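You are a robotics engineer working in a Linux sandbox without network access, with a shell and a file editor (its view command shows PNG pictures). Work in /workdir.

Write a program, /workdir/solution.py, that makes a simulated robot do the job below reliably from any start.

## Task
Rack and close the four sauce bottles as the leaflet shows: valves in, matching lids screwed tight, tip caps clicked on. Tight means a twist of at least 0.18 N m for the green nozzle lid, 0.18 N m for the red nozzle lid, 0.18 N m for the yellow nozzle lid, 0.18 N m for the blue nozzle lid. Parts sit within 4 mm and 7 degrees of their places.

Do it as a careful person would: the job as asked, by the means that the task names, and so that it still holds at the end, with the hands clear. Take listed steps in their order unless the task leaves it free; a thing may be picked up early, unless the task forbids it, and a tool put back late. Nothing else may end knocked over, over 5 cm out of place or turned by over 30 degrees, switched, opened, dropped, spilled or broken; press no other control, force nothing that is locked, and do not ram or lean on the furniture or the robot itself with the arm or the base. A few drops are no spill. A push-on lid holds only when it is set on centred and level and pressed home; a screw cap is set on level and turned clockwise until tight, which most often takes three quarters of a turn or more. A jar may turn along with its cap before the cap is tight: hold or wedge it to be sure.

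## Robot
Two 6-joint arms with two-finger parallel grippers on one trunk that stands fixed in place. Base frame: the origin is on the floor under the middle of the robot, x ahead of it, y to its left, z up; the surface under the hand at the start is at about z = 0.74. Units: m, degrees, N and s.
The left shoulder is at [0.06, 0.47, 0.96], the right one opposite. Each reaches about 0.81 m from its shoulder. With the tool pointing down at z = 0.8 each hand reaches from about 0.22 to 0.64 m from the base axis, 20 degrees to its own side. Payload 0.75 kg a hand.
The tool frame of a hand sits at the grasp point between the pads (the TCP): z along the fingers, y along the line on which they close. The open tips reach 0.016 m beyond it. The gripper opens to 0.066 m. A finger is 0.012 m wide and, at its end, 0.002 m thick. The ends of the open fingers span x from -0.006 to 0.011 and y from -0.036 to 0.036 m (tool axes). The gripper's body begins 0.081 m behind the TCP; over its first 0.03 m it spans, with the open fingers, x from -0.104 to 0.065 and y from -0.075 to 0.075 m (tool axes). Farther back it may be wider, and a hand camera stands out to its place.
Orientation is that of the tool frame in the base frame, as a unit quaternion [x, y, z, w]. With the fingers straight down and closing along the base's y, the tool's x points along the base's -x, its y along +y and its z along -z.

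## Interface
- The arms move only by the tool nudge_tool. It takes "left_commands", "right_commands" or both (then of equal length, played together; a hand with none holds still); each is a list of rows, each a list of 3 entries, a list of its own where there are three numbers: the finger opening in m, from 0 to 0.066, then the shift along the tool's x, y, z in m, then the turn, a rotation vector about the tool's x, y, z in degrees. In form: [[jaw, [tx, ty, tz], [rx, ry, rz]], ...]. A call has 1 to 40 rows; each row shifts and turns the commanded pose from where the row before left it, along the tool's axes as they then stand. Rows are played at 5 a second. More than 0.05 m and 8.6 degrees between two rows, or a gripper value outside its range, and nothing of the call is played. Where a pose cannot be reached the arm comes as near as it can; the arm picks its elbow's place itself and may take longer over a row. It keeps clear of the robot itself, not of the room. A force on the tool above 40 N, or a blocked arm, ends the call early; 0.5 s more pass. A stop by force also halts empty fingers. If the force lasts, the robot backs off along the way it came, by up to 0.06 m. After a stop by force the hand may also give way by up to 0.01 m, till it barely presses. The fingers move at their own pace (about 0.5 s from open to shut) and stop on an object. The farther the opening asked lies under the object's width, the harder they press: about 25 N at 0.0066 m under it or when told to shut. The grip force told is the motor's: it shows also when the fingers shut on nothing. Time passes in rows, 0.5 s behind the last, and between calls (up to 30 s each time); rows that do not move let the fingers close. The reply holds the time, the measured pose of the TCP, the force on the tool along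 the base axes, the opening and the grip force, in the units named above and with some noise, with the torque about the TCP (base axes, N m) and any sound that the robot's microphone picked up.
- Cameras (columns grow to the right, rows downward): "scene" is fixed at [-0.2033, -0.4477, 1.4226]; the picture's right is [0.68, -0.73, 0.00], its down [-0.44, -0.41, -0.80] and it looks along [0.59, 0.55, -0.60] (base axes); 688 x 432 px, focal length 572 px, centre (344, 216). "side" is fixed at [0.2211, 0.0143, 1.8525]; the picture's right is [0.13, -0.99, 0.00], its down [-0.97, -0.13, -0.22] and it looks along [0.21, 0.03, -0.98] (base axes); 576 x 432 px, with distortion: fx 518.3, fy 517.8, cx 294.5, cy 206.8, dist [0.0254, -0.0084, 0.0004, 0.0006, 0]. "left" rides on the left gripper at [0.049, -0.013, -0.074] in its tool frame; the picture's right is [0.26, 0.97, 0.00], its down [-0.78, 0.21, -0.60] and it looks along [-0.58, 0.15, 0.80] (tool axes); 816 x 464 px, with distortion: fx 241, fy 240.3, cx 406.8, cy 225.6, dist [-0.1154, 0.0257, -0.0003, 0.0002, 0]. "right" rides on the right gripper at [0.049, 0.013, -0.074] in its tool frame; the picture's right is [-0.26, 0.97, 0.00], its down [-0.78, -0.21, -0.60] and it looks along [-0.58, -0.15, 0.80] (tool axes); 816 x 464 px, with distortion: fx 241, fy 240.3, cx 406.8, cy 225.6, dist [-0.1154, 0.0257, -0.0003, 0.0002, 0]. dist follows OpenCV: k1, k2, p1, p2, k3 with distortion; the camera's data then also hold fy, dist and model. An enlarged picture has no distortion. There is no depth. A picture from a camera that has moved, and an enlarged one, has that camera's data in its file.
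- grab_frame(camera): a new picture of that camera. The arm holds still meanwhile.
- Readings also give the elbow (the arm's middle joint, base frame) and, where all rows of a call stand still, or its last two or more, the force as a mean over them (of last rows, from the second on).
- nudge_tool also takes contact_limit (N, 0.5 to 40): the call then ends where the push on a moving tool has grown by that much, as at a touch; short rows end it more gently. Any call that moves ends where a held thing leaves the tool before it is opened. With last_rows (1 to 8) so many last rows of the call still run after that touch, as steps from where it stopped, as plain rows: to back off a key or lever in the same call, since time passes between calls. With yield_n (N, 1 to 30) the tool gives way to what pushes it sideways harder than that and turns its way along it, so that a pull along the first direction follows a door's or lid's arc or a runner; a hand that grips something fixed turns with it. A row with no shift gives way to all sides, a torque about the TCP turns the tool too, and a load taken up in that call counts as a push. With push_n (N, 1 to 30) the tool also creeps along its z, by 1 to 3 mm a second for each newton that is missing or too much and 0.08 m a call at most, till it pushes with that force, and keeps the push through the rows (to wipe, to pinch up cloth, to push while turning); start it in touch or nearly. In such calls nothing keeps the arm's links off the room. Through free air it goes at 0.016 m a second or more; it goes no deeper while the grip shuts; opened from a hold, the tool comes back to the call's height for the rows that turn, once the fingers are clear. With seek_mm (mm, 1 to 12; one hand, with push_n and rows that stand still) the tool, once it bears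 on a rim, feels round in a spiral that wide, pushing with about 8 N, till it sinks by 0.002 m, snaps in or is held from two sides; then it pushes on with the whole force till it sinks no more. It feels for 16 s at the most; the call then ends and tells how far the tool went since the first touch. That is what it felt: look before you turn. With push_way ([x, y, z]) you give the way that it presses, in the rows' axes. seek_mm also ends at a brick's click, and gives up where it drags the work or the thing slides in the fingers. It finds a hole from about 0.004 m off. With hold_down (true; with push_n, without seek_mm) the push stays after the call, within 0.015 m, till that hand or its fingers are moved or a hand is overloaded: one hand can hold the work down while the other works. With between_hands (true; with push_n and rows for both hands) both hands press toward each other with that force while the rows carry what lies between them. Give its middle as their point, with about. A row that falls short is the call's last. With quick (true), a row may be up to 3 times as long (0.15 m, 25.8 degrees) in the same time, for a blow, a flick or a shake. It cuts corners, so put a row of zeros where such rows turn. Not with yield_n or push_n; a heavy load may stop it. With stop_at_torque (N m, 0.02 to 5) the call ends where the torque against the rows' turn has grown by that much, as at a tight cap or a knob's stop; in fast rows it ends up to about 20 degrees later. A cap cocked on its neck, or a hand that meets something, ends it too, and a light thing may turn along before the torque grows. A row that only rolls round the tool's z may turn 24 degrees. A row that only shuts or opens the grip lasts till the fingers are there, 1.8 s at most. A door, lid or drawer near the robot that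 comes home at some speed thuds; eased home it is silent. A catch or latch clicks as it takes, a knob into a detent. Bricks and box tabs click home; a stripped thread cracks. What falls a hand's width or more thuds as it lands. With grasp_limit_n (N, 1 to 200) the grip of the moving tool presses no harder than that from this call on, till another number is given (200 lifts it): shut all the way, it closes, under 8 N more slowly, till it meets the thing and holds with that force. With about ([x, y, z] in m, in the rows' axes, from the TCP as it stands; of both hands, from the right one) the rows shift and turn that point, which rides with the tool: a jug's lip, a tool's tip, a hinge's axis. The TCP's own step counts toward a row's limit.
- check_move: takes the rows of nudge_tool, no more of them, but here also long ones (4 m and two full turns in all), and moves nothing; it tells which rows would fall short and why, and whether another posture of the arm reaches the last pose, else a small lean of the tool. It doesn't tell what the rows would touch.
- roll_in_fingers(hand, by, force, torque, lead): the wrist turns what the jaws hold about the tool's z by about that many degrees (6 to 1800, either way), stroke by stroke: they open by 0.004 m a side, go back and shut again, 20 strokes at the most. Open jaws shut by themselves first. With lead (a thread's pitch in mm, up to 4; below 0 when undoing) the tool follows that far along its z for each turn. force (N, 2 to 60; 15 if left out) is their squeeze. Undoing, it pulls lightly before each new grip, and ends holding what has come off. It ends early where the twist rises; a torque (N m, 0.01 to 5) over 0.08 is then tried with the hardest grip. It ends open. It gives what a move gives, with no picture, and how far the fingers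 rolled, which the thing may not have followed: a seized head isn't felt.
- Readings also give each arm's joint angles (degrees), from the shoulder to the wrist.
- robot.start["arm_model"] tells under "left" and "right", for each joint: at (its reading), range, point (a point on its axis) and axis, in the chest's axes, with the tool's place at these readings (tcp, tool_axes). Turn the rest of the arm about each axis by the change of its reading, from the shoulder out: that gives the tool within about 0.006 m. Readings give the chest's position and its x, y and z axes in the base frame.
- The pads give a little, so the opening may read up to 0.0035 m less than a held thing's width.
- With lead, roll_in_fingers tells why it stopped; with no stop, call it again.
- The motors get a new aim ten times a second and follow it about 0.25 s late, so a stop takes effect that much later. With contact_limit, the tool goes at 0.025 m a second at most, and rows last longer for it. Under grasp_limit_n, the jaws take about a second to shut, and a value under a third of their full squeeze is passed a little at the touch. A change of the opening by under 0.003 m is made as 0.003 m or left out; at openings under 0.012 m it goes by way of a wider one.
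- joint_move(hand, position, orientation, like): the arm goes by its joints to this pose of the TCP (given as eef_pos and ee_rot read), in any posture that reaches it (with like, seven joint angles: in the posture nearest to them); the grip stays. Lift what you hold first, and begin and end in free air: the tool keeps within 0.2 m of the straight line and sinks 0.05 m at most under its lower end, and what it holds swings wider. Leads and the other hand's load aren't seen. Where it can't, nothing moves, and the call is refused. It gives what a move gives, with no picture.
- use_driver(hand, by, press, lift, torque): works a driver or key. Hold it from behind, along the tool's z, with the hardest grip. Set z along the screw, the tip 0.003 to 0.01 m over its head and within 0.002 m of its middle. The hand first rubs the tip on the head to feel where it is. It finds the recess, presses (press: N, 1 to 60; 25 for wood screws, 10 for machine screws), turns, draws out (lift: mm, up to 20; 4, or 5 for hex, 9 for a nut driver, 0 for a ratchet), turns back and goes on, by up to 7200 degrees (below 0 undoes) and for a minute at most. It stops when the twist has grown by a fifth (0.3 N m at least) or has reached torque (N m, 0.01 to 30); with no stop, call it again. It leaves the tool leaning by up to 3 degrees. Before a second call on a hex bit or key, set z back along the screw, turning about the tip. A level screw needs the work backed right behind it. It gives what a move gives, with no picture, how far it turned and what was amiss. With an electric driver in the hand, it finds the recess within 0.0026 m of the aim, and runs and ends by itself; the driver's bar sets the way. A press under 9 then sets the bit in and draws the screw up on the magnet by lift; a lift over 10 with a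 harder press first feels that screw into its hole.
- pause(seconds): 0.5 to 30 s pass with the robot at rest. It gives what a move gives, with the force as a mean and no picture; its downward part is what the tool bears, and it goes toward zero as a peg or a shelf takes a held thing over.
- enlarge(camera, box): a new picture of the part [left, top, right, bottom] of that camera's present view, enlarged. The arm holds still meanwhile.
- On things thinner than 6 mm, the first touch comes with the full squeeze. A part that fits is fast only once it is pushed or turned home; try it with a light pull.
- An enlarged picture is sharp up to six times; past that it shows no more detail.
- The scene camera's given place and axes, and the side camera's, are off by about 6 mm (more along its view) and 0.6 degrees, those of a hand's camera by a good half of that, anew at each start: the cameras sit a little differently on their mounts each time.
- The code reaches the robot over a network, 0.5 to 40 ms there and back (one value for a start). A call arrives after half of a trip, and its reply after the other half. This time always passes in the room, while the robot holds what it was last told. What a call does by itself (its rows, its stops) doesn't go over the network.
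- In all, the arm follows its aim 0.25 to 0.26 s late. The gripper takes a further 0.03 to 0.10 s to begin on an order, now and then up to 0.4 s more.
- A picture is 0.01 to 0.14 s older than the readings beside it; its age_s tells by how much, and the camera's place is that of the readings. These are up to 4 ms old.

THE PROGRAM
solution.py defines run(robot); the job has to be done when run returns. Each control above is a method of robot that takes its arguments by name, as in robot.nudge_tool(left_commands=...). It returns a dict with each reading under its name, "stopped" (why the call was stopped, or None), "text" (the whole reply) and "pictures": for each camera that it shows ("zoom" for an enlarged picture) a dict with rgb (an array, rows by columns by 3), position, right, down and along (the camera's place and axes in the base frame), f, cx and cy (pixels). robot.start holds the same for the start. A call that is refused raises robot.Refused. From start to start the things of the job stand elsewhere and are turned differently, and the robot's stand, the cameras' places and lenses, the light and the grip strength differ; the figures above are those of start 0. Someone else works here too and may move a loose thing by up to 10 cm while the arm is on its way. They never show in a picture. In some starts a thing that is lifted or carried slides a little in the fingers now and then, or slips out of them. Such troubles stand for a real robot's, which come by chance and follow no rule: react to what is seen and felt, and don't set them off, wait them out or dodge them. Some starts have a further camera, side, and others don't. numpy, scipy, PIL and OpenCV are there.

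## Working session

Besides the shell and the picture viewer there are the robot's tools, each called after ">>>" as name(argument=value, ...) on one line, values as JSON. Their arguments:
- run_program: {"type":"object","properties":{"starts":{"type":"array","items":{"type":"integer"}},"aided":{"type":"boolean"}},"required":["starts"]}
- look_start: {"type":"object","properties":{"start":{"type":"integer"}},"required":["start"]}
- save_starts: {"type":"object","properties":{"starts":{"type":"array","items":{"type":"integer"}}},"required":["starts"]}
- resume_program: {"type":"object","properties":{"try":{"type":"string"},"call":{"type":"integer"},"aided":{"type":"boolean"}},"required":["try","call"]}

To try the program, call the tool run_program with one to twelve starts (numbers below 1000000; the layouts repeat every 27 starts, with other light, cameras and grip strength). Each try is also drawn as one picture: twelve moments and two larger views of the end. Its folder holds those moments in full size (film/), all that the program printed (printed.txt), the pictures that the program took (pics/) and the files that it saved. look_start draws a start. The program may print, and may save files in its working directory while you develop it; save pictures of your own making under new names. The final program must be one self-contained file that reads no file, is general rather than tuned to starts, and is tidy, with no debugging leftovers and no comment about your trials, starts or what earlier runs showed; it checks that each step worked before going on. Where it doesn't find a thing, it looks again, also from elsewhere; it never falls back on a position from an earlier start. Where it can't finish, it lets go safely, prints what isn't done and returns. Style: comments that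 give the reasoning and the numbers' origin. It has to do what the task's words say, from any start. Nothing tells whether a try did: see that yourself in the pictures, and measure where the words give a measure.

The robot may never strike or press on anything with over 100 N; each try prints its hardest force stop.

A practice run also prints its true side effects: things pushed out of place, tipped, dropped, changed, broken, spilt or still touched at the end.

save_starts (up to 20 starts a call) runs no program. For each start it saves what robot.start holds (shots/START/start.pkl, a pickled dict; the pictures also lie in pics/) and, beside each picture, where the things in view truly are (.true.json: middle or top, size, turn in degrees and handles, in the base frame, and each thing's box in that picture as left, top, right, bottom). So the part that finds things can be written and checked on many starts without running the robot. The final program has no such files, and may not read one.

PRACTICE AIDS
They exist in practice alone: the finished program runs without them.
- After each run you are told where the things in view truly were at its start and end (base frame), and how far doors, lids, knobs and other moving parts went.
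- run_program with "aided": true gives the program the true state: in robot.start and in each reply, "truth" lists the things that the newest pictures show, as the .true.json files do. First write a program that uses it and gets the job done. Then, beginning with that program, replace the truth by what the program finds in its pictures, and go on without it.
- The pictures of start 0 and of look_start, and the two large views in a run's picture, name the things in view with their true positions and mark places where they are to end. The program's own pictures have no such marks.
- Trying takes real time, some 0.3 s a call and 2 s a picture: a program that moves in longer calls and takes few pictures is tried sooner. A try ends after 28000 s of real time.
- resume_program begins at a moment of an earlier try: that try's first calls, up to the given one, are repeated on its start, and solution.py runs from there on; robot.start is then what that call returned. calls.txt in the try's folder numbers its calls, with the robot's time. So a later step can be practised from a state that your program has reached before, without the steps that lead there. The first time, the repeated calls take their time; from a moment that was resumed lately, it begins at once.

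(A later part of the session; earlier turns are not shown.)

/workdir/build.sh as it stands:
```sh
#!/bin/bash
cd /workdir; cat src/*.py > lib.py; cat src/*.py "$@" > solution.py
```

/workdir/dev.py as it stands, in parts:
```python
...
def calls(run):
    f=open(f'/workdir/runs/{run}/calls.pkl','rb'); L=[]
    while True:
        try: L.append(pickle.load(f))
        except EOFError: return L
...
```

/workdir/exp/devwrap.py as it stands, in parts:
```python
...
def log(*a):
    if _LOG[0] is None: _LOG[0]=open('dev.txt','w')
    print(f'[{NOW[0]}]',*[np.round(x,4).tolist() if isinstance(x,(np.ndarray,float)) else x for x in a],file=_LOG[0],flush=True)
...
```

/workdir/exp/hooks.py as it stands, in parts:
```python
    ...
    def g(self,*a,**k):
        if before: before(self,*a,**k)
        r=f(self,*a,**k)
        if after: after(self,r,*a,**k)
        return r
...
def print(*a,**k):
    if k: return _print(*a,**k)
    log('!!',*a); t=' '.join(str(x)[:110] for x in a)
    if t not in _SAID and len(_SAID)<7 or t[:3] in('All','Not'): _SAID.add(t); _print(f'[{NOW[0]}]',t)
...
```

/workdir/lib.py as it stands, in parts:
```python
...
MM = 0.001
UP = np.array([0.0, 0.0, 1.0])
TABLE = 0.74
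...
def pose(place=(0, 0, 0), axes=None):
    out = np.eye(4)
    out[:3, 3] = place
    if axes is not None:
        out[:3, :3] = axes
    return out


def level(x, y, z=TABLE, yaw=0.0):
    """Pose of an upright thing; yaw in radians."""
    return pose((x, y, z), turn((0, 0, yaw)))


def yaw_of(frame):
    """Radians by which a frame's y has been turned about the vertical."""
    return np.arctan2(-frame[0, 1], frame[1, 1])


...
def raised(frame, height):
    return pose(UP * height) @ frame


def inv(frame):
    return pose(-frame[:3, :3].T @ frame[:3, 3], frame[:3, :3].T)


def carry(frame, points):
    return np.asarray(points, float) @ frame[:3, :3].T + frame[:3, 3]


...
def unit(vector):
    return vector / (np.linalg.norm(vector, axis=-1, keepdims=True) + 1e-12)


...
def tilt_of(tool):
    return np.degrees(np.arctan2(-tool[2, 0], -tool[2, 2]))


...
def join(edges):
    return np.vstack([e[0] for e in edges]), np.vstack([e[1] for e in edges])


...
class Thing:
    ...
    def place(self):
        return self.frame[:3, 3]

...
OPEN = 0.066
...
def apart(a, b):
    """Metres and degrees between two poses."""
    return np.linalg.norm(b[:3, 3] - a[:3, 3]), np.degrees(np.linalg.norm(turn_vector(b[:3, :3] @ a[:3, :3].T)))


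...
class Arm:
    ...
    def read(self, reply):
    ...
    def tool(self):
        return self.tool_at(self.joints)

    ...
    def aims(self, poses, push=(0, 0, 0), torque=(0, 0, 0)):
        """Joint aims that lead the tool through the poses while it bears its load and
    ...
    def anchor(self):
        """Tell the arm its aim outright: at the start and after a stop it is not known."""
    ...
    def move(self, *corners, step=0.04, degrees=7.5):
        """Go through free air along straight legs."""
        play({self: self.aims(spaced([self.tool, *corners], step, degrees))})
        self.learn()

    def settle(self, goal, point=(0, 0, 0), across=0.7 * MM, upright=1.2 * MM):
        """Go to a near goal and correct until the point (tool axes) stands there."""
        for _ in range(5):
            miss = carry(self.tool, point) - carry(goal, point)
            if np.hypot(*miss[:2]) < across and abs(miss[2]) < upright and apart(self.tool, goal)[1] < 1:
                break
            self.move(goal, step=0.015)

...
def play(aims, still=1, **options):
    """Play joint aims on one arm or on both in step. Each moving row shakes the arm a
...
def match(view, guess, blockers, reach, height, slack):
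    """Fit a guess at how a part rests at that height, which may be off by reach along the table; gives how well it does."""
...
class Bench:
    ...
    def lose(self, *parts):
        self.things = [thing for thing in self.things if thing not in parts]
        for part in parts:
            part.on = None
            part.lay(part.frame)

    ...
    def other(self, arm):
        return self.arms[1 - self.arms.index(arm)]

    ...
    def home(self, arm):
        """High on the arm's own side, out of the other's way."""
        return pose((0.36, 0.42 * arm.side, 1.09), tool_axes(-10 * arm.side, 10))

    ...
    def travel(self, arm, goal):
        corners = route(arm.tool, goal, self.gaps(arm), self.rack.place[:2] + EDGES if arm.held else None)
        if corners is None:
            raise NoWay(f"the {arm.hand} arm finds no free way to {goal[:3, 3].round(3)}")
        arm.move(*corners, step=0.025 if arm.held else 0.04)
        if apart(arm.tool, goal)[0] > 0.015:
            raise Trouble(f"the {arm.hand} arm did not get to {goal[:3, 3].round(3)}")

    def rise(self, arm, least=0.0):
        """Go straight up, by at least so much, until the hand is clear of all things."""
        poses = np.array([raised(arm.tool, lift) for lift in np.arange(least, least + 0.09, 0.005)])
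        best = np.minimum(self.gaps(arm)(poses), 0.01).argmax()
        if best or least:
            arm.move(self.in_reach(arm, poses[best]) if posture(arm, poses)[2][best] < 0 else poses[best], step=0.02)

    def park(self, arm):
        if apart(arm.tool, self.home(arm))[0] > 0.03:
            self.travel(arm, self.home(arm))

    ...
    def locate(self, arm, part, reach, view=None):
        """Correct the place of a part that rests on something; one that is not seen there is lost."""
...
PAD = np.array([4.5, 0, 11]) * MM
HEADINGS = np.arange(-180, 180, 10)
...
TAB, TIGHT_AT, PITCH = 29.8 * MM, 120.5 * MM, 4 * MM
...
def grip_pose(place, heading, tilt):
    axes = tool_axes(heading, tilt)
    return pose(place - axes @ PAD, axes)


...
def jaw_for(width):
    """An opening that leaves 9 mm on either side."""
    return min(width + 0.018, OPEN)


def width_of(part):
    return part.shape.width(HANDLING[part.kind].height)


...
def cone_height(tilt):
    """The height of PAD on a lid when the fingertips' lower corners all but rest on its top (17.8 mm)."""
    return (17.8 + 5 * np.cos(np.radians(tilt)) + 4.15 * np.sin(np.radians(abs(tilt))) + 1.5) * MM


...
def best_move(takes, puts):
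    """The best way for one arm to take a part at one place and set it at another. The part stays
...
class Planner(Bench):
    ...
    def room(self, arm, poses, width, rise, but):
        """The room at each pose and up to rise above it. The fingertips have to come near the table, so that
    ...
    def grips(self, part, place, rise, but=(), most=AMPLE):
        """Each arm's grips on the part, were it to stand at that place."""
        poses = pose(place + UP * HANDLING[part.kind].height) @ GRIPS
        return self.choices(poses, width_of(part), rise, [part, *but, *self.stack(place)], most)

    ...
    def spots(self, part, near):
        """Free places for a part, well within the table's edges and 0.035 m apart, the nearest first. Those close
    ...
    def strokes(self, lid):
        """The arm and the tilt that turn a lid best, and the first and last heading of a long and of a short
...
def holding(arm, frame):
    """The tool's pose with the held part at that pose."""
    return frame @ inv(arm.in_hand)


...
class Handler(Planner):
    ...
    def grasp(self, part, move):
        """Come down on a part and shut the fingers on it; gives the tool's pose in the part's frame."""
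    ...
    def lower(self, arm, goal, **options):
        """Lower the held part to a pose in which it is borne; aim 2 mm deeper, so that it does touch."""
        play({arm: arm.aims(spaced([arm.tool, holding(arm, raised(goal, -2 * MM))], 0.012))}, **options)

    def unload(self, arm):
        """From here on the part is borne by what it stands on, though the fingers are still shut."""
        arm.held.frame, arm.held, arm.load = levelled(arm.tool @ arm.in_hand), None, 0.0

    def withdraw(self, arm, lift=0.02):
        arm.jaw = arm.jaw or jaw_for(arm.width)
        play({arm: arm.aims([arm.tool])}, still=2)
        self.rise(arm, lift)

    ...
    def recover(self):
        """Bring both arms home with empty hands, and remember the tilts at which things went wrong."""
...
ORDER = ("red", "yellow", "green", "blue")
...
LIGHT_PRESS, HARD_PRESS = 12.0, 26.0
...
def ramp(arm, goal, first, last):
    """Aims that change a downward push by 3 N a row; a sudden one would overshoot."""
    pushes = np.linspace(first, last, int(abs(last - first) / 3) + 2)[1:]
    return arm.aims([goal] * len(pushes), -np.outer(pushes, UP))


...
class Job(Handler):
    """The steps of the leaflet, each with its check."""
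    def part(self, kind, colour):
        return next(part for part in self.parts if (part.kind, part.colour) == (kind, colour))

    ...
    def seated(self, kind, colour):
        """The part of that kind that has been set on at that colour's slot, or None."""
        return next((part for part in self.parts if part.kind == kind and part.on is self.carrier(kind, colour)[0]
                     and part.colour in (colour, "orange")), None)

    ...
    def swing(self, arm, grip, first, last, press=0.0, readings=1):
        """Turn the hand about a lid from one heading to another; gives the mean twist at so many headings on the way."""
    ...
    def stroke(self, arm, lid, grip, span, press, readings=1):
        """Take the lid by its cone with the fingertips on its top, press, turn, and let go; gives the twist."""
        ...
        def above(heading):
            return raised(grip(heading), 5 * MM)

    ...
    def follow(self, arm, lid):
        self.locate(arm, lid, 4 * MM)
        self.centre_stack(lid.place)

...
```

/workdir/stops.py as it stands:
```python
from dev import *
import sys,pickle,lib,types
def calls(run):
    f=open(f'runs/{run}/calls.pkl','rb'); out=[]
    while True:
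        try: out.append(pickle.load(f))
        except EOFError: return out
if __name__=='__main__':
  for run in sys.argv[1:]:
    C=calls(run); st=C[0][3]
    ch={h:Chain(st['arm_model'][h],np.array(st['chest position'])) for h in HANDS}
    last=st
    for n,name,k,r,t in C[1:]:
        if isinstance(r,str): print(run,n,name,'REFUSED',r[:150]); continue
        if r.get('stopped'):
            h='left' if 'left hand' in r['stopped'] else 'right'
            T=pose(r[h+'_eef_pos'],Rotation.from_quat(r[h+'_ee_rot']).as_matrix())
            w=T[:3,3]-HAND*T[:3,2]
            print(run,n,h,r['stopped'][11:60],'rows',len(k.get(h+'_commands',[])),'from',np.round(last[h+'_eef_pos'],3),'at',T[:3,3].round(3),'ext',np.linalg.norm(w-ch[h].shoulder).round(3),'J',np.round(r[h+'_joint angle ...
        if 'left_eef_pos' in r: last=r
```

```bash
cd /workdir && cat cl.py tw.py; cat > t69.py <<'E'
import sys,re,pickle,numpy as np,glob
for d in sorted(glob.glob(f'runs/{sys.argv[1]}*')):
    C={}; f=open(d+'/calls.pkl','rb')
    while True:
        try: n,name,k,q,t=pickle.load(f); C[n]=(name,k,q)
        except EOFError: break
    for l in open(d+'/dev.txt'):
        m=re.match(r'\[(\d+)\] STROKES (\w+) lid (\w+) (-?\d+)',l)
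        if m: hand=m[3]; print(); print(d[5:],m[2][:3],hand[0],m[4],end=' ')
        m=re.match(r'\[(\d+)\]   stroke (\S+) (\S+)',l)
        if m and float(m[2])>20:
            n=int(m[1]); F=[np.array(C[j][2][hand+'_contact_force']) for j in range(n-4,n-1)]
            print('|',m[2],'F',[int(np.linalg.norm(x)) for x in F],'z',[int(x[2]) for x in F],'M',[C[j][2][hand+'_moment'][2] for j in range(n-4,n-1)],end=' ')
E
python3 t69.py 036
```

```text
from stops import *
run,a,b=sys.argv[1],int(sys.argv[2]),int(sys.argv[3]); hs=sys.argv[4:] or HANDS
for n,name,k,r,t in calls(run):
    if a<=n<=b:
        if isinstance(r,str): print(n,name,'REFUSED',r[:200]); continue
        o=[n,name[:6],len(k.get('left_commands',k.get('right_commands',[])))]
        for h in hs:
            if h+'_eef_pos' in r: o+=[h[0],(np.array(r[h+'_eef_pos'])*1000).round(1).tolist(),'F',r[h+'_contact_force'],'M',r[h+'_moment'],'w',r[h+'_width'],r[h+'_gripper_force']]
        print(*o,(r.get('stopped') or '')[:60],*[l[:80] for l in r['text'].splitlines() if 'heard' in l])
import re,sys,glob
for f in sorted(sum((glob.glob(f'runs/{a}*/dev.txt') for a in sys.argv[1:]),[])):
    out=None
    for l in open(f):
        if 'STROKES' in l:
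            if out: print(out)
            w=l.split(); out=f'{f[5:-8]} {w[2][:3]} {w[4][0]}{w[5]}'; idle=0; light=[]
        m=re.search(r'idle (\S+)',l)
        if m: idle=float(m.group(1)); out+=f' L{light} idle {idle:.2f} H'
        m=re.search(r'stroke (\S+) (\S+) z (\S+) w (\S+)',l)
        if m:
            if float(m.group(1))<15: light.append(round(float(m.group(2)),2))
            else: out+=f' {float(m.group(2))-idle:.2f}'
    if out: print(out)

036_start32 red l 5 | 26.0 F [18, 24, 29] z [17, 24, 25] M [0.17, 0.29, 0.26] | 26.0 F [20, 26, 29] z [19, 26, 27] M [0.24, 0.28, 0.32] 
036_start32 yel l 20 | 26.0 F [28, 31, 29] z [26, 26, 25] M [0.33, 0.25, 0.33] | 26.0 F [27, 25, 30] z [24, 22, 26] M [0.32, 0.26, 0.35] 
036_start32 gre l 5 | 26.0 F [29, 26, 29] z [29, 26, 27] M [0.29, 0.27, 0.31] | 26.0 F [29, 24, 28] z [29, 22, 26] M [0.29, 0.23, 0.36] 
036_start32 blu r 25 | 26.0 F [25, 30, 30] z [23, 26, 25] M [0.15, 0.19, 0.27] | 26.0 F [26, 30, 30] z [23, 26, 27] M [0.23, 0.22, 0.32] 
036_start33 red l 15 | 26.0 F [25, 28, 29] z [23, 25, 25] M [0.22, 0.3, 0.34] | 26.0 F [23, 30, 30] z [23, 26, 28] M [0.23, 0.22, 0.37] 
036_start33 yel l 30 | 26.0 F [23, 33, 34] z [22, 27, 28] M [0.11, 0.22, 0.44] | 26.0 F [26, 33, 32] z [24, 28, 27] M [0.15, 0.36, 0.38] 
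036_start33 gre l 5 | 26.0 F [30, 23, 30] z [30, 21, 28] M [0.28, 0.26, 0.25] | 26.0 F [24, 22, 29] z [23, 20, 26] M [0.22, 0.25, 0.25] 
036_start33 blu r 15 | 26.0 F [26, 30, 30] z [23, 25, 26] M [0.3, 0.33, 0.38] | 26.0 F [28, 26, 25] z [21, 24, 23] M [0.33, 0.37, 0.49] 
036_start35 red l 25 | 26.0 F [26, 29, 32] z [23, 27, 26] M [0.21, 0.29, 0.27] | 26.0 F [27, 29, 29] z [23, 26, 25] M [0.29, 0.34, 0.3] 
036_start35 yel r 15 | 26.0 F [29, 32, 32] z [24, 26, 25] M [0.3, 0.27, 0.25] | 26.0 F [23, 30, 31] z [21, 26, 27] M [0.24, 0.14, 0.27] 
036_start35 gre l 10 | 26.0 F [24, 32, 30] z [23, 27, 26] M [0.26, 0.26, 0.36] | 26.0 F [24, 21, 30] z [22, 19, 27] M [0.28, 0.31, 0.39] 
036_start35 blu r 5 | 26.0 F [33, 24, 30] z [32, 24, 25] M [0.33, 0.25, 0.32] | 26.0 F [25, 24, 26] z [25, 23, 24] M [0.43, 0.43, 0.34] 
036_start37 red r 35 | 26.0 F [28, 29, 32] z [23, 27, 27] M [0.27, 0.25, 0.26] | 26.0 F [26, 26, 26] z [22, 24, 23] M [0.39, 0.26, 0.38] 
036_start37 yel r 20 | 26.0 F [26, 28, 28] z [21, 23, 23] M [0.32, 0.33, 0.3] | 26.0 F [25, 29, 29] z [21, 24, 25] M [0.26, 0.28, 0.32] 
036_start37 gre l 45 | 26.0 F [30, 28, 29] z [23, 27, 27] M [0.15, 0.41, 0.47] | 26.0 F [32, 29, 30] z [23, 27, 27] M [0.37, 0.39, 0.46] 
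036_start37 blu r 10 | 26.0 F [25, 29, 27] z [22, 24, 26] M [0.25, 0.27, 0.33] | 26.0 F [26, 29, 26] z [22, 25, 24] M [0.22, 0.28, 0.3] 
036_start47 red l 45 | 26.0 F [29, 31, 30] z [23, 26, 26] M [0.16, 0.25, 0.39] | 26.0 F [29, 26, 30] z [23, 23, 25] M [0.35, 0.37, 0.45] 
036_start47 gre l 40 | 26.0 F [29, 31, 33] z [23, 27, 28] M [0.34, 0.15, 0.18] | 26.0 F [28, 27, 26] z [23, 25, 25] M [0.35, 0.34, 0.42] 
036_start47 blu r 40 | 26.0 F [26, 30, 33] z [23, 27, 28] M [0.17, 0.26, 0.38] | 26.0 F [27, 31, 32] z [25, 27, 27] M [0.24, 0.31, 0.31] 
036_start47 yel r 45 | 26.0 F [32, 32, 36] z [27, 27, 29] M [0.37, 0.34, 0.41] | 26.0 F [27, 29, 32] z [26, 27, 28] M [0.25, 0.45, 0.43] 
036_start49 red l 5 | 26.0 F [24, 25, 29] z [21, 25, 26] M [0.34, 0.32, 0.3] | 26.0 F [17, 20, 25] z [16, 20, 24] M [0.38, 0.4, 0.34] 
036_start49 yel l 20 | 26.0 F [24, 31, 28] z [22, 27, 27] M [0.21, 0.24, 0.26] | 26.0 F [25, 28, 28] z [22, 25, 27] M [0.24, 0.28, 0.28] 
036_start49 gre l 5 | 26.0 F [28, 25, 28] z [28, 25, 26] M [0.34, 0.27, 0.33] | 26.0 F [26, 23, 29] z [26, 22, 27] M [0.29, 0.28, 0.3] 
036_start49 blu r 20 | 26.0 F [27, 30, 30] z [23, 25, 25] M [0.22, 0.22, 0.24] | 26.0 F [28, 27, 28] z [24, 24, 25] M [0.3, 0.33, 0.36] 
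```

```bash
cd /workdir && export OMP_NUM_THREADS=1 && cat > t70.py <<'E'
import sys,re,ast,numpy as np,cv2
run=sys.argv[1]
rows=[]
for l in open(f'runs/{run}/dev.txt'):
    m=re.match(r'\[(\d+)\] RAMP (.*?) (-?1) (\[.*\])',l)
    if m: rows.append((m[2],int(m[3]),np.array(ast.literal_eval(m[4]))))
# reading = a*tau - b*angle + c
A=[];y=[]
for tag,s,d in rows:
    tau=0.03*np.arange(len(d)); A.append(np.c_[tau,-s*np.radians(d[:,1]),np.ones(len(d)),s*np.ones(len(d))]); y.append(d[:,0])
c=np.linalg.lstsq(np.vstack(A),np.concatenate(y),rcond=None)[0]; print(c,np.std(np.vstack(A)@c-np.concatenate(y)))
for (tag,s,d),a in zip(rows,A):
    print(tag,s,' '.join(f'{abs(x):.1f}:{t:.2f}' for x,t in zip(d[::2,1],(a@c)[::2])))
E
python3 t70.py 037_start37
```

```text
[7.86942365e-01 6.81443482e+00 6.63718663e-03 4.69077057e-02] 0.03787367036546235
red 1 0.0:0.05 0.0:0.10 0.2:0.12 0.4:0.15 0.5:0.18 0.9:0.18 1.3:0.18 1.7:0.18 2.1:0.18 2.4:0.19 2.9:0.18 3.4:0.17 3.9:0.16 4.4:0.14 5.1:0.11 5.5:0.11 6.4:0.05 6.8:0.05 7.3:0.04
red retighten -1 0.2:-0.02 0.2:0.03 0.1:0.04 0.2:0.08 0.4:0.10 0.7:0.11 1.2:0.10 1.5:0.11 1.8:0.12 2.2:0.12 2.7:0.11 2.7:0.16 3.1:0.16 3.6:0.15 4.0:0.15 4.3:0.16 4.4:0.19 4.7:0.20
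red again 1 0.0:0.05 0.0:0.10 0.3:0.11 0.6:0.12 0.8:0.15 1.7:0.09 1.8:0.12 2.1:0.13 2.9:0.09 3.1:0.11 3.7:0.09 4.3:0.06 4.9:0.04 5.1:0.06 5.7:0.04 6.0:0.05 6.5:0.04 7.0:0.02 7.1:0.06
yellow 1 0.0:0.05 0.0:0.10 0.3:0.11 0.3:0.16 0.5:0.18 0.8:0.19 1.0:0.22 1.3:0.23 2.0:0.19 2.3:0.20 3.2:0.15 3.4:0.17 3.9:0.16 4.1:0.18 5.1:0.11 5.5:0.11 6.0:0.10 6.4:0.10 7.0:0.07
yellow retighten -1 0.1:-0.03 0.2:0.03 0.2:0.03 0.3:0.07 0.6:0.08 1.1:0.06 1.2:0.10 1.6:0.10 2.1:0.09 2.1:0.13 2.8:0.10 2.9:0.13 3.1:0.16 3.4:0.17 3.9:0.16 4.2:0.17 4.6:0.17 4.7:0.20 5.2:0.19 5.4:0.21 5.9:0.20 6.1:0.23 6.5:0.23
yellow again 1 0.1:0.04 0.2:0.08 0.4:0.10 0.5:0.14 0.5:0.18 1.0:0.17 1.2:0.19 1.5:0.21 1.9:0.21 2.3:0.20 3.3:0.13 3.7:0.13 4.0:0.14 4.6:0.12 5.5:0.06 5.9:0.06 5.9:0.11 6.8:0.05 7.2:0.05
```

```bash
cd /workdir && cat > exp/gauge.py <<'E'

def _gauge(job,colour,presses=(26,)):
    lid=job.part('lid',colour); arm,tilt,long,short=job.strokes(lid); heading=short[0]
    grip=lambda h: grip_pose(lid.place+UP*cone_height(tilt),h,tilt); above=lambda h: raised(grip(h),5*MM)
    job.park(job.other(arm)); arm.jaw=jaw_for(width_of(lid)); job.travel(arm,raised(grip(heading),0.04)); job.follow(arm,lid); arm.move(above(heading),step=0.015)
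    def rows(g,press): return arm.aims([g(h) for h in np.linspace(*short,10)[1:]],-press*UP)
    for tau in (0.05,0.1):
        try: play({arm:rows(above,0)},still=0,stop_at_torque=tau); log('GAUGE air',colour,tilt,tau,'no stop',arm.moment); break
        except Trouble as e: log('GAUGE air',colour,tilt,tau,str(e),arm.moment); arm.anchor()
        finally: arm.move(above(short[0]))
    for press in presses:
      for tau in (0.12,0.16,0.20,0.24,0.28,0.32):
        job.follow(arm,lid)
        play({arm:arm.aims([raised(grip(short[0]),2*MM),grip(short[0])],-2*UP)}); arm.grip(0.0,still=2)
        play({arm:ramp(arm,grip(short[0]),2,press)},still=2); m0=arm.moment[2]; y0=yaw_of(arm.tool); arm.heard=''
        try:
            play({arm:rows(grip,press)},still=0,stop_at_torque=tau); stopped=False
            log('GAUGE',colour,tilt,press,tau,'no stop',m0,arm.moment[2],arm.force); play({arm:ramp(arm,arm.tool,press,1)},still=0)
        except Trouble as e:
            stopped=True; log('GAUGE',colour,tilt,press,tau,str(e),m0,arm.moment[2],arm.force,'turned',round(np.degrees(y0-yaw_of(arm.tool)),1)); log(arm.heard[:600]); arm.anchor()
        arm.jaw=jaw_for(width_of(lid)); play({arm:arm.aims([arm.tool])},still=2)
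        arm.move(raised(arm.tool,5*MM)); arm.move(above(short[0]))
        if not stopped: break
    job.rise(arm,0.02); job.park(arm)
def _work(job):
    for colour in ORDER:
        try: _gauge(job,colour)
        except Trouble as e: print(e); job.recover()
Job.work=_work
E
./build.sh exp/devwrap.py exp/hooks.py exp/gauge.py
```

```text
(no output)
```

>>> resume_program(try="036_start37", call=739)

```text
start 37: the program ran to its end; ended at 1530 s after 172 calls; force stops 0; side effects: none; picture: runs/038_start37/film.png
truly, at the start (base frame, m): black bottle plate middle [0.424, -0.116, 0.745], turned -89.0 degrees; mint sauce bottle middle [0.522, 0.159, 0.807], turned -85.0 degrees; drip valve middle [0.595, 0.223, 0.751], turned 96.0 degrees; red wine jus bottle middle [0.415, 0.121, 0.807], turned -129.0 degrees; drip valve middle [0.426, 0.264, 0.751], turned 15.0 degrees; mustard bottle middle [0.596, 0.11, 0.807], turned -93.0 degrees; drip valve middle [0.344, -0.106, 0.751], turned 158.0 degrees; aioli bottle middle [0.34, 0.253, 0.807], turned -80.0 degrees; drip valve middle [0.578, -0.344, 0.751], turned -94.0 degrees; green nozzle lid middle [0.362, -0.345, 0.767], turned -30.0 degrees; green tip cap middle [0.351, -0.476, 0.75], turned -114.0 degrees; red nozzle lid middle [0.698, -0.392, 0.767], turned -56.0 degrees; red tip cap middle [0.341, 0.071, 0.75], turned -32.0 degrees; yellow nozzle lid middle [0.486, -0.384, 0.767], turned 103.0 degrees; yellow tip cap middle [0.413, -0.456, 0.75], turned 21.0 degrees; blue nozzle lid middle [0.674, -0.302, 0.767], turned -81.0 degrees
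truly, at the end (base frame, m): black bottle plate middle [0.562, -0.116, 0.797], turned -90.0 degrees; mint sauce bottle middle [0.562, -0.008, 0.817], turned 98.0 degrees; red wine jus bottle middle [0.563, -0.079, 0.817], turned 136.0 degrees; mustard bottle middle [0.562, -0.151, 0.817], turned 107.0 degrees; aioli bottle middle [0.561, -0.225, 0.817], turned 72.0 degrees; green nozzle lid middle [0.562, -0.008, 0.897], turned 105.0 degrees; green tip cap middle [0.351, -0.476, 0.75], turned -114.0 degrees; red nozzle lid middle [0.563, -0.079, 0.897], turned 10.0 degrees; red tip cap middle [0.341, 0.071, 0.75], turned -32.0 degrees; yellow nozzle lid middle [0.562, -0.151, 0.897], turned 55.0 degrees; yellow tip cap middle [0.413, -0.456, 0.75], turned 21.0 degrees; blue nozzle lid middle [0.561, -0.225, 0.897], turned -36.0 degrees; blue tip cap middle [0.367, -0.407, 0.75], turned 129.0 degrees; mill spindle middle [0.438, 0.517, 0.828], turned -90.0 degrees; pepper grinding ring middle [0.363, 0.437, 0.748], turned -90.0 degrees; top nut middle [0.38, 0.357, 0.749], turned -90.0 degrees
[911] Not done: green cap, red cap, yellow cap, blue cap
```

```bash
cd /workdir && grep -E "GAUGE|!!" runs/038_start37/dev.txt | cut -c1-260; grep -A12 "GAUGE red 35 26" runs/038_start37/dev.txt | head -30 | cut -c1-300
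```

```text
[743] GAUGE air red 30 0.05 no stop [0.22, -0.12, 0.06]
[749] GAUGE red 30 26 0.12 a move was stopped: stopped in row 3 (right hand): the torque grew by the amount asked; the commanded pose is now the measured one -0.17 -0.05 [-7.7, -4.5, -0.7] turned 8.0
[758] GAUGE red 30 26 0.16 a move was stopped: stopped in row 3 (right hand): the torque grew by the amount asked; the commanded pose is now the measured one 0.03 -0.05 [-9.9, -6.6, -2.0] turned 7.9
[767] GAUGE red 30 26 0.2 a move was stopped: stopped in row 6 (right hand): the torque grew by the amount asked; the commanded pose is now the measured one 0.03 -0.02 [-8.3, -5.4, -2.2] turned 14.8
[776] GAUGE red 30 26 0.24 a move was stopped: stopped in row 4 (right hand): the torque grew by the amount asked; the commanded pose is now the measured one -0.06 -0.02 [-4.3, -3.5, -1.5] turned 13.3
[785] GAUGE red 30 26 0.28 no stop 0.03 0.21 [-15.7, -13.9, 26.8]
[795] GAUGE air yellow 20 0.05 no stop [0.24, -0.15, 0.04]
[801] GAUGE yellow 20 26 0.12 a move was stopped: stopped in row 3 (right hand): the torque grew by the amount asked; the commanded pose is now the measured one 0.01 -0.02 [-10.7, -6.6, -2.4] turned 3.9
[810] GAUGE yellow 20 26 0.16 a move was stopped: stopped in row 3 (right hand): the torque grew by the amount asked; the commanded pose is now the measured one -0.04 -0.02 [-13.7, -6.9, -2.8] turned 1.5
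[819] GAUGE yellow 20 26 0.2 a move was stopped: stopped in row 5 (right hand): the torque grew by the amount asked; the commanded pose is now the measured one 0.06 -0.02 [1.0, 1.5, 2.7] turned 15.3
[828] GAUGE yellow 20 26 0.24 no stop 0.08 0.33 [-13.7, -10.2, 25.6]
[838] GAUGE air green 45 0.05 no stop [-0.07, -0.27, 0.11]
[844] GAUGE green 45 26 0.12 a move was stopped: stopped in row 3 (left hand): the torque grew by the amount asked; the commanded pose is now the measured one 0.01 -0.03 [-10.7, 11.0, -1.6] turned 5.0
[853] GAUGE green 45 26 0.16 no stop 0.2 0.46 [-13.1, 7.0, 26.6]
[863] GAUGE air blue 10 0.05 no stop [0.17, -0.2, 0.03]
[869] GAUGE blue 10 26 0.12 a move was stopped: stopped in row 3 (right hand): the torque grew by the amount asked; the commanded pose is now the measured one 0.0 -0.02 [-4.5, -2.0, -0.9] turned 3.1
[878] GAUGE blue 10 26 0.16 a move was stopped: stopped in row 3 (right hand): the torque grew by the amount asked; the commanded pose is now the measured one -0.03 -0.04 [-2.8, -1.0, 0.6] turned 4.0
[887] GAUGE blue 10 26 0.2 a move was stopped: stopped in row 3 (right hand): the torque grew by the amount asked; the commanded pose is now the measured one -0.06 -0.04 [-0.3, 0.2, 0.9] turned 5.5
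[896] GAUGE blue 10 26 0.24 a move was stopped: stopped in row 4 (right hand): the torque grew by the amount asked; the commanded pose is now the measured one -0.06 -0.06 [-0.8, -0.1, 1.5] turned 11.2
[905] GAUGE blue 10 26 0.28 no stop -0.03 0.25 [-3.0, -1.7, 29.9]
[911] !! Not done: green cap, red cap, yellow cap, blue cap
```

```bash
cd /workdir && cat > exp/knee.py <<'E'

def _knee(job,arm,tag):
    y0=yaw_of(arm.tool); out=[]
    for T in (0.12,0.16,0.2,0.24,0.28,0.32,0.4,0.5,0.6):
        step=0.1 if T<0.3 else 0.2
        hit=False
        try: r=job.robot.nudge_tool(**{arm.hand+'_commands':[[0.0,[0,0,0],[0,0,step]]]*40},stop_at_torque=T); hit=bool(r['stopped'])
        except job.robot.Refused as e: log(e); break
        arm.read(r); a=np.degrees(y0-yaw_of(arm.tool))
        out.append((T,hit,round(float((a+180)%360-180),2),float(arm.moment[2])))
        if not hit: arm.anchor()
    log('KNEE',tag,out); arm.anchor()
def _measure(job,colour):
    lid,bottle,valve=job.part('lid',colour),job.part('bottle',colour),job.seated('valve',colour)
    takes=job.grips(lid,lid.place,0.075); found=[]
    for spot in itertools.islice(job.spots(bottle,np.array([0.36,0,TABLE])),25):
        puts=job.grips(lid,spot+UP*TIGHT_AT,0.03,[bottle,valve,lid]); move=best_move(takes,puts)
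        for turner in (0,1):
            oth=job.arms[1-turner]
            H=np.array([grip_pose(spot+UP*0.075,h,t) for h in HEADINGS for t in (70,80)]); room=job.room(oth,H,0.055,0.06,[bottle,valve,lid])
            way=unit((spot-oth.chain.shoulder)*[1,1,0]); j=(room+0.004*(H[:,:3,2]@way)).argmax()
            found.append((min(move.room*2,puts[turner].room[6],room[j])-0.0001*len(found),spot,move,turner,H[j]))
    score,spot,move,turner,H=max(found,key=lambda e:e[0]); arm=move.arm
    log('MEASURE',colour,arm.hand,tilt_of(move.take),spot,score,turner)
    if score<0.001: return
    job.grasp(lid,move); job.lose(lid,valve); bottle.on=None; bottle.frame=level(*lid.place[:2],bottle.place[2],yaw_of(arm.tool))
    arm.held,arm.in_hand,arm.load,arm.source=bottle,inv(arm.tool)@bottle.frame,2.2,bottle.frame
    arm.move(raised(arm.tool,0.072),step=0.012)
    goal=level(*spot,yaw_of(move.put)); job.travel(arm,holding(arm,raised(goal,0.02))); job.lower(arm,goal); job.unload(arm); job.withdraw(arm,0.04)
    lid.frame=raised(bottle.frame,TIGHT_AT); lid.on=bottle; job.things.append(lid); job.follow(arm,lid); job.park(arm)
    arm,oth=job.arms[turner],job.arms[1-turner]
    hold=pose((lid.place-spot)*[1,1,0])@H; oth.jaw=OPEN
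    job.travel(oth,hold@pose((0,0,-0.05))); job.locate(oth,bottle,4*MM); hold[:2,3]+=(bottle.place-carry(hold,PAD))[:2]
    oth.move(hold,step=0.015); oth.settle(hold,PAD); oth.grip(0.0,still=2); log('holder w',oth.width)
    arm.jaw=OPEN; G=lambda h: grip_pose(lid.place+UP*0.0115,h,0)
    gaps=job.gaps(arm)(np.array([raised(G(h),0.06) for h in HEADINGS])); h=HEADINGS[(gaps+0.001*np.cos(np.radians(HEADINGS))).argmax()]; log('gap',gaps.max(),h)
    arm.move(raised(G(h),0.11)); arm.move(raised(G(h),0.05)); job.locate(arm,lid,6*MM); arm.move(G(h),step=0.015); arm.settle(G(h),PAD); arm.grip(0.0,still=2); log('undo w',arm.width)
    _knee(job,arm,colour)
    arm.jaw=oth.jaw=OPEN; play({arm:arm.aims([arm.tool]),oth:[]},still=2); arm.move(raised(arm.tool,0.07)); arm.move(job.home(arm)); oth.move(oth.tool@pose((0,0,-0.06))); job.park(oth)
def _work(job):
    for colour in KNEES:
        try: _measure(job,colour)
        except Trouble as e: print(e); job.recover()
Job.work=_work
KNEES=('green','blue','red')
E
./build.sh exp/devwrap.py exp/hooks.py exp/knee.py
```

```text
(no output)
```

>>> resume_program(try="036_start37", call=739)

```text
start 37: the program ran to its end; ended at 1579 s after 105 calls; force stops 0; side effects: none; picture: runs/039_start37/film.png
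truly, at the start (base frame, m): black bottle plate middle [0.424, -0.116, 0.745], turned -89.0 degrees; mint sauce bottle middle [0.522, 0.159, 0.807], turned -85.0 degrees; drip valve middle [0.595, 0.223, 0.751], turned 96.0 degrees; red wine jus bottle middle [0.415, 0.121, 0.807], turned -129.0 degrees; drip valve middle [0.426, 0.264, 0.751], turned 15.0 degrees; mustard bottle middle [0.596, 0.11, 0.807], turned -93.0 degrees; drip valve middle [0.344, -0.106, 0.751], turned 158.0 degrees; aioli bottle middle [0.34, 0.253, 0.807], turned -80.0 degrees; drip valve middle [0.578, -0.344, 0.751], turned -94.0 degrees; green nozzle lid middle [0.362, -0.345, 0.767], turned -30.0 degrees; green tip cap middle [0.351, -0.476, 0.75], turned -114.0 degrees; red nozzle lid middle [0.698, -0.392, 0.767], turned -56.0 degrees; red tip cap middle [0.341, 0.071, 0.75], turned -32.0 degrees; yellow nozzle lid middle [0.486, -0.384, 0.767], turned 103.0 degrees; yellow tip cap middle [0.413, -0.456, 0.75], turned 21.0 degrees; blue nozzle lid middle [0.674, -0.302, 0.767], turned -81.0 degrees
truly, at the end (base frame, m): black bottle plate middle [0.562, -0.116, 0.797], turned -90.0 degrees; mint sauce bottle middle [0.337, -0.03, 0.807], turned -111.0 degrees; red wine jus bottle middle [0.362, 0.144, 0.807], turned -133.0 degrees; mustard bottle middle [0.563, -0.151, 0.817], turned 145.0 degrees; aioli bottle middle [0.422, 0.067, 0.807], turned 111.0 degrees; green nozzle lid middle [0.337, -0.03, 0.887], turned -107.0 degrees; green tip cap middle [0.351, -0.476, 0.75], turned -114.0 degrees; red nozzle lid middle [0.362, 0.144, 0.887], turned 98.0 degrees; red tip cap middle [0.341, 0.071, 0.75], turned -32.0 degrees; yellow nozzle lid middle [0.563, -0.151, 0.897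], turned 94.0 degrees; yellow tip cap middle [0.413, -0.456, 0.75], turned 21.0 degrees; blue nozzle lid middle [0.422, 0.067, 0.887], turned 3.0 degrees; blue tip cap middle [0.367, -0.407, 0.75], turned 129.0 degrees; mill spindle middle [0.438, 0.517, 0.828], turned -90.0 degrees; pepper grinding ring middle [0.363, 0.437, 0.748], turned -90.0 degrees; top nut middle [0.38, 0.357, 0.749], turned -90.0 degrees
[800] the right arm finds no free way to [0.44  0.011 0.84 ]
[844] Not done: green bottle, red bottle, blue bottle, green valve, red valve, blue valve, green cap, red cap, yello
```

```bash
cd /workdir && grep -E "MEASURE|KNEE|holder|undo w|gap|!!|Error" runs/039_start37/dev.txt | cut -c1-600
```

```text
[739] MEASURE green right 60.0 [0.3408, -0.0285, 0.74] 0.0147 1
[763] holder w 0.054
[763] gap 0.0121 50
[772] undo w 0.05
[782] KNEE green [(0.12, True, 0.16, -0.06), (0.16, True, 0.37, 0.0), (0.2, True, 0.63, 0.0), (0.24, True, 1.04, 0.0), (0.28, True, 1.91, -0.01), (0.32, True, 2.16, -0.01), (0.4, True, 2.78, 0.04), (0.5, True, 3.92, -0.06), (0.6, False, 8.6, 0.46)]
[788] MEASURE blue right 25.0 [0.4208, 0.0615, 0.74] 0.0107 0
[800] !! the right arm finds no free way to [0.44  0.011 0.84 ]
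[800] MEASURE red right 35.0 [0.3608, 0.1415, 0.74] 0.0083 0
[819] holder w 0.054
[819] gap 0.0103 -160
[829] undo w 0.0493
[838] KNEE red [(0.12, True, -0.0, 0.03), (0.16, True, 0.24, -0.02), (0.2, True, 0.36, 0.04), (0.24, True, 0.58, 0.0), (0.28, True, 1.16, 0.01), (0.32, True, 1.53, 0.04), (0.4, True, 2.34, 0.02), (0.5, True, 3.28, 0.03), (0.6, True, 4.65, -0.01)]
[844] !! Not done: green bottle, red bottle, blue bottle, green valve, red valve, blue valve, green cap, red cap, yellow cap, blue cap
```

```bash
cd /workdir && cat > exp/gauge2.py <<'E'

def _gstroke(job,arm,lid,grip,span,press,tau,inside):
    job.follow(arm,lid)
    play({arm:arm.aims([raised(grip(span[0]),2*MM),grip(span[0])],-2*UP)}); arm.grip(0.0,still=2)
    pre=ramp(arm,grip(span[0]),2,press); y0=yaw_of(arm.tool)
    if not inside: play({arm:pre},still=0); pre=[]
    m0=arm.moment[2]
    try:
        play({arm:pre+arm.aims([grip(h) for h in np.linspace(*span,int(np.ptp(span)/4.5)+2)[1:]],-press*UP)},still=0,stop_at_torque=tau)
        log('GAUGE',lid.colour,'inside' if inside else 'apart',press,tau,'NO',m0,arm.moment[2],round(np.linalg.norm(arm.force))); play({arm:ramp(arm,arm.tool,press,1)},still=0)
    except Trouble as e:
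        log('GAUGE',lid.colour,'inside' if inside else 'apart',press,tau,'STOP',str(e)[20:75],m0,'turned',round(np.degrees(y0-yaw_of(arm.tool)),1)); arm.anchor()
    arm.jaw=jaw_for(width_of(lid)); play({arm:arm.aims([arm.tool])})
def _screw(self,lid):
    arm,tilt,long,short=self.strokes(lid); heading=short.mean()
    grip=lambda h: grip_pose(lid.place+UP*cone_height(tilt),h,tilt); above=lambda h: raised(grip(h),5*MM)
    self.park(self.other(arm)); arm.jaw=jaw_for(width_of(lid)); self.travel(arm,raised(grip(heading),0.04)); self.follow(arm,lid); arm.move(above(heading),step=0.015)
    def light(n):
        nonlocal heading
        for _ in range(n):
            self.swing(arm,above,heading,long[0]); self.stroke(arm,lid,grip,long,LIGHT_PRESS); heading=long[1]
    def gauge(tau,inside,press=26):
        nonlocal heading
        arm.move(raised(arm.tool,4*MM)); h=heading_of(arm,heading)
        self.swing(arm,above,h,short[0]); _gstroke(self,arm,lid,grip,short,press,tau,inside); heading=heading_of(arm,short[0])
    def heading_of(arm,near):
        hs=near+np.arange(-130,131); return hs[np.argmin([apart(grip(h),arm.tool)[1] for h in hs])]
    light(1); log('GAUGE free')
    for tau,inside in ((0.18,True),(0.18,False),(0.1,True),(0.1,False)): gauge(tau,inside)
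    light(int(np.ceil(600/np.ptp(long)))-1); log('GAUGE tight')
    for tau,inside in ((0.18,True),(0.18,False),(0.2,True),(0.2,False),(0.22,True),(0.22,False),(0.24,True),(0.24,False)): gauge(tau,inside)
    self.rise(arm,0.02); self.follow(arm,lid); lid.fast=True
Job.screw=_screw
KINDS=KINDS[:-1]
E
./build.sh exp/devwrap.py exp/hooks.py exp/gauge2.py; ls runs/036_start47/job_lid*key; grep -n "KINDS" src/*.py
```

```text
runs/036_start47/job_lidblue_640.key
runs/036_start47/job_lidred_393.key
runs/036_start47/job_lidyellow_523.key
runs/036_start47/job_lidyellow_740.key
src/g_bench.py:5:KINDS = ("plate", "bottle", "valve", "lid", "cap")
src/g_bench.py:33:                                     for kind in KINDS[1:] for colour in COLOURS]
src/i_job.py:280:        for small in KINDS[2:] if views else ():
src/i_job.py:583:        for (below, kind), patient, colour in itertools.product(itertools.pairwise((None, *KINDS)), (True, False, False), ORDER):
src/i_job.py:607:        f"{colour} {kind}" for kind in KINDS[1:] for colour in COLOURS if not job.is_done(kind, colour)]
```

>>> resume_program(try="036_start37", call=543)

```text
start 37: the program ran to its end; ended at 1575 s after 404 calls; force stops 0; side effects: none; picture: runs/040_start37/film.png
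truly, at the start (base frame, m): black bottle plate middle [0.424, -0.116, 0.745], turned -89.0 degrees; mint sauce bottle middle [0.522, 0.159, 0.807], turned -85.0 degrees; drip valve middle [0.595, 0.223, 0.751], turned 96.0 degrees; red wine jus bottle middle [0.415, 0.121, 0.807], turned -129.0 degrees; drip valve middle [0.426, 0.264, 0.751], turned 15.0 degrees; mustard bottle middle [0.596, 0.11, 0.807], turned -93.0 degrees; drip valve middle [0.344, -0.106, 0.751], turned 158.0 degrees; aioli bottle middle [0.34, 0.253, 0.807], turned -80.0 degrees; drip valve middle [0.578, -0.344, 0.751], turned -94.0 degrees; green nozzle lid middle [0.362, -0.345, 0.767], turned -30.0 degrees; green tip cap middle [0.351, -0.476, 0.75], turned -114.0 degrees; red nozzle lid middle [0.698, -0.392, 0.767], turned -56.0 degrees; red tip cap middle [0.341, 0.071, 0.75], turned -32.0 degrees; yellow nozzle lid middle [0.486, -0.384, 0.767], turned 103.0 degrees; yellow tip cap middle [0.413, -0.456, 0.75], turned 21.0 degrees; blue nozzle lid middle [0.674, -0.302, 0.767], turned -81.0 degrees
truly, at the end (base frame, m): black bottle plate middle [0.562, -0.116, 0.797], turned -90.0 degrees; mint sauce bottle middle [0.563, -0.007, 0.817], turned -117.0 degrees; red wine jus bottle middle [0.563, -0.079, 0.817], turned 158.0 degrees; drip valve middle [0.562, -0.223, 0.886], turned 59.0 degrees; mustard bottle middle [0.563, -0.151, 0.817], turned 145.0 degrees; drip valve middle [0.563, -0.08, 0.886], turned 147.0 degrees; aioli bottle middle [0.562, -0.224, 0.817], turned -80.0 degrees; drip valve middle [0.562, -0.152, 0.886], turned 106.0 degrees; green nozzle lid middle [0.563, -0.007, 0.897], turned -111.0 degrees; green tip cap middle [0.351, -0.476, 0.75], turned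 -114.0 degrees; red nozzle lid middle [0.563, -0.079, 0.897], turned 33.0 degrees; red tip cap middle [0.341, 0.071, 0.75], turned -32.0 degrees; yellow nozzle lid middle [0.563, -0.151, 0.897], turned 94.0 degrees; yellow tip cap middle [0.413, -0.456, 0.75], turned 21.0 degrees; blue nozzle lid middle [0.562, -0.224, 0.897], turned 173.0 degrees; blue tip cap middle [0.367, -0.407, 0.75], turned 129.0 degrees
[947] All four bottles are racked and closed.
```

```bash
cd /workdir && grep -E "GAUGE|STROKES|!!|Error" runs/040_start37/dev.txt | cut -c1-200
```

```text
[580] STROKES green lid left 45 [-5, -80] [-25, -65]
[591] GAUGE free
[597] GAUGE green inside 26 0.18 NO 0.1 0.17 32
[606] GAUGE green apart 26 0.18 NO 0.03 0.17 31
[614] GAUGE green inside 26 0.1 NO -0.11 0.16 31
[623] GAUGE green apart 26 0.1 NO 0.04 0.16 31
[675] GAUGE tight
[681] GAUGE green inside 26 0.18 NO 0.12 0.41 38
[690] GAUGE green apart 26 0.18 STOP stopped in row 5 (left hand): the torque grew by the am -0.14 turned 13.7
[698] GAUGE green inside 26 0.2 NO 0.11 0.51 30
[707] GAUGE green apart 26 0.2 STOP stopped in row 3 (left hand): the torque grew by the am -0.13 turned 3.4
[715] GAUGE green inside 26 0.22 NO 0.13 0.45 30
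[724] GAUGE green apart 26 0.22 STOP stopped in row 3 (left hand): the torque grew by the am -0.13 turned 6.2
[732] GAUGE green inside 26 0.24 NO 0.19 0.42 32
[741] GAUGE green apart 26 0.24 STOP stopped in row 4 (left hand): the torque grew by the am -0.27 turned 12.7
[804] STROKES blue lid right 10 [85, -35] [45, 5]
[814] GAUGE free
[820] GAUGE blue inside 26 0.18 NO 0.0 0.04 25
[829] GAUGE blue apart 26 0.18 NO -0.04 0.05 26
[837] GAUGE blue inside 26 0.1 NO 0.04 0.06 27
[846] GAUGE blue apart 26 0.1 NO 0.0 0.04 26
[876] GAUGE tight
[882] GAUGE blue inside 26 0.18 NO 0.06 0.32 32
[891] GAUGE blue apart 26 0.18 STOP stopped in row 3 (right hand): the torque grew by the a -0.01 turned 5.7
[899] GAUGE blue inside 26 0.2 NO 0.01 0.36 33
[908] GAUGE blue apart 26 0.2 STOP stopped in row 4 (right hand): the torque grew by the a -0.04 turned 9.5
[916] GAUGE blue inside 26 0.22 NO 0.0 0.33 30
[925] GAUGE blue apart 26 0.22 STOP stopped in row 4 (right hand): the torque grew by the a -0.01 turned 13.1
[933] GAUGE blue inside 26 0.24 NO 0.06 0.34 31
[942] GAUGE blue apart 26 0.24 STOP stopped in row 4 (right hand): the torque grew by the a 0.02 turned 10.4
[947] !! All four bottles are racked and closed.
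```

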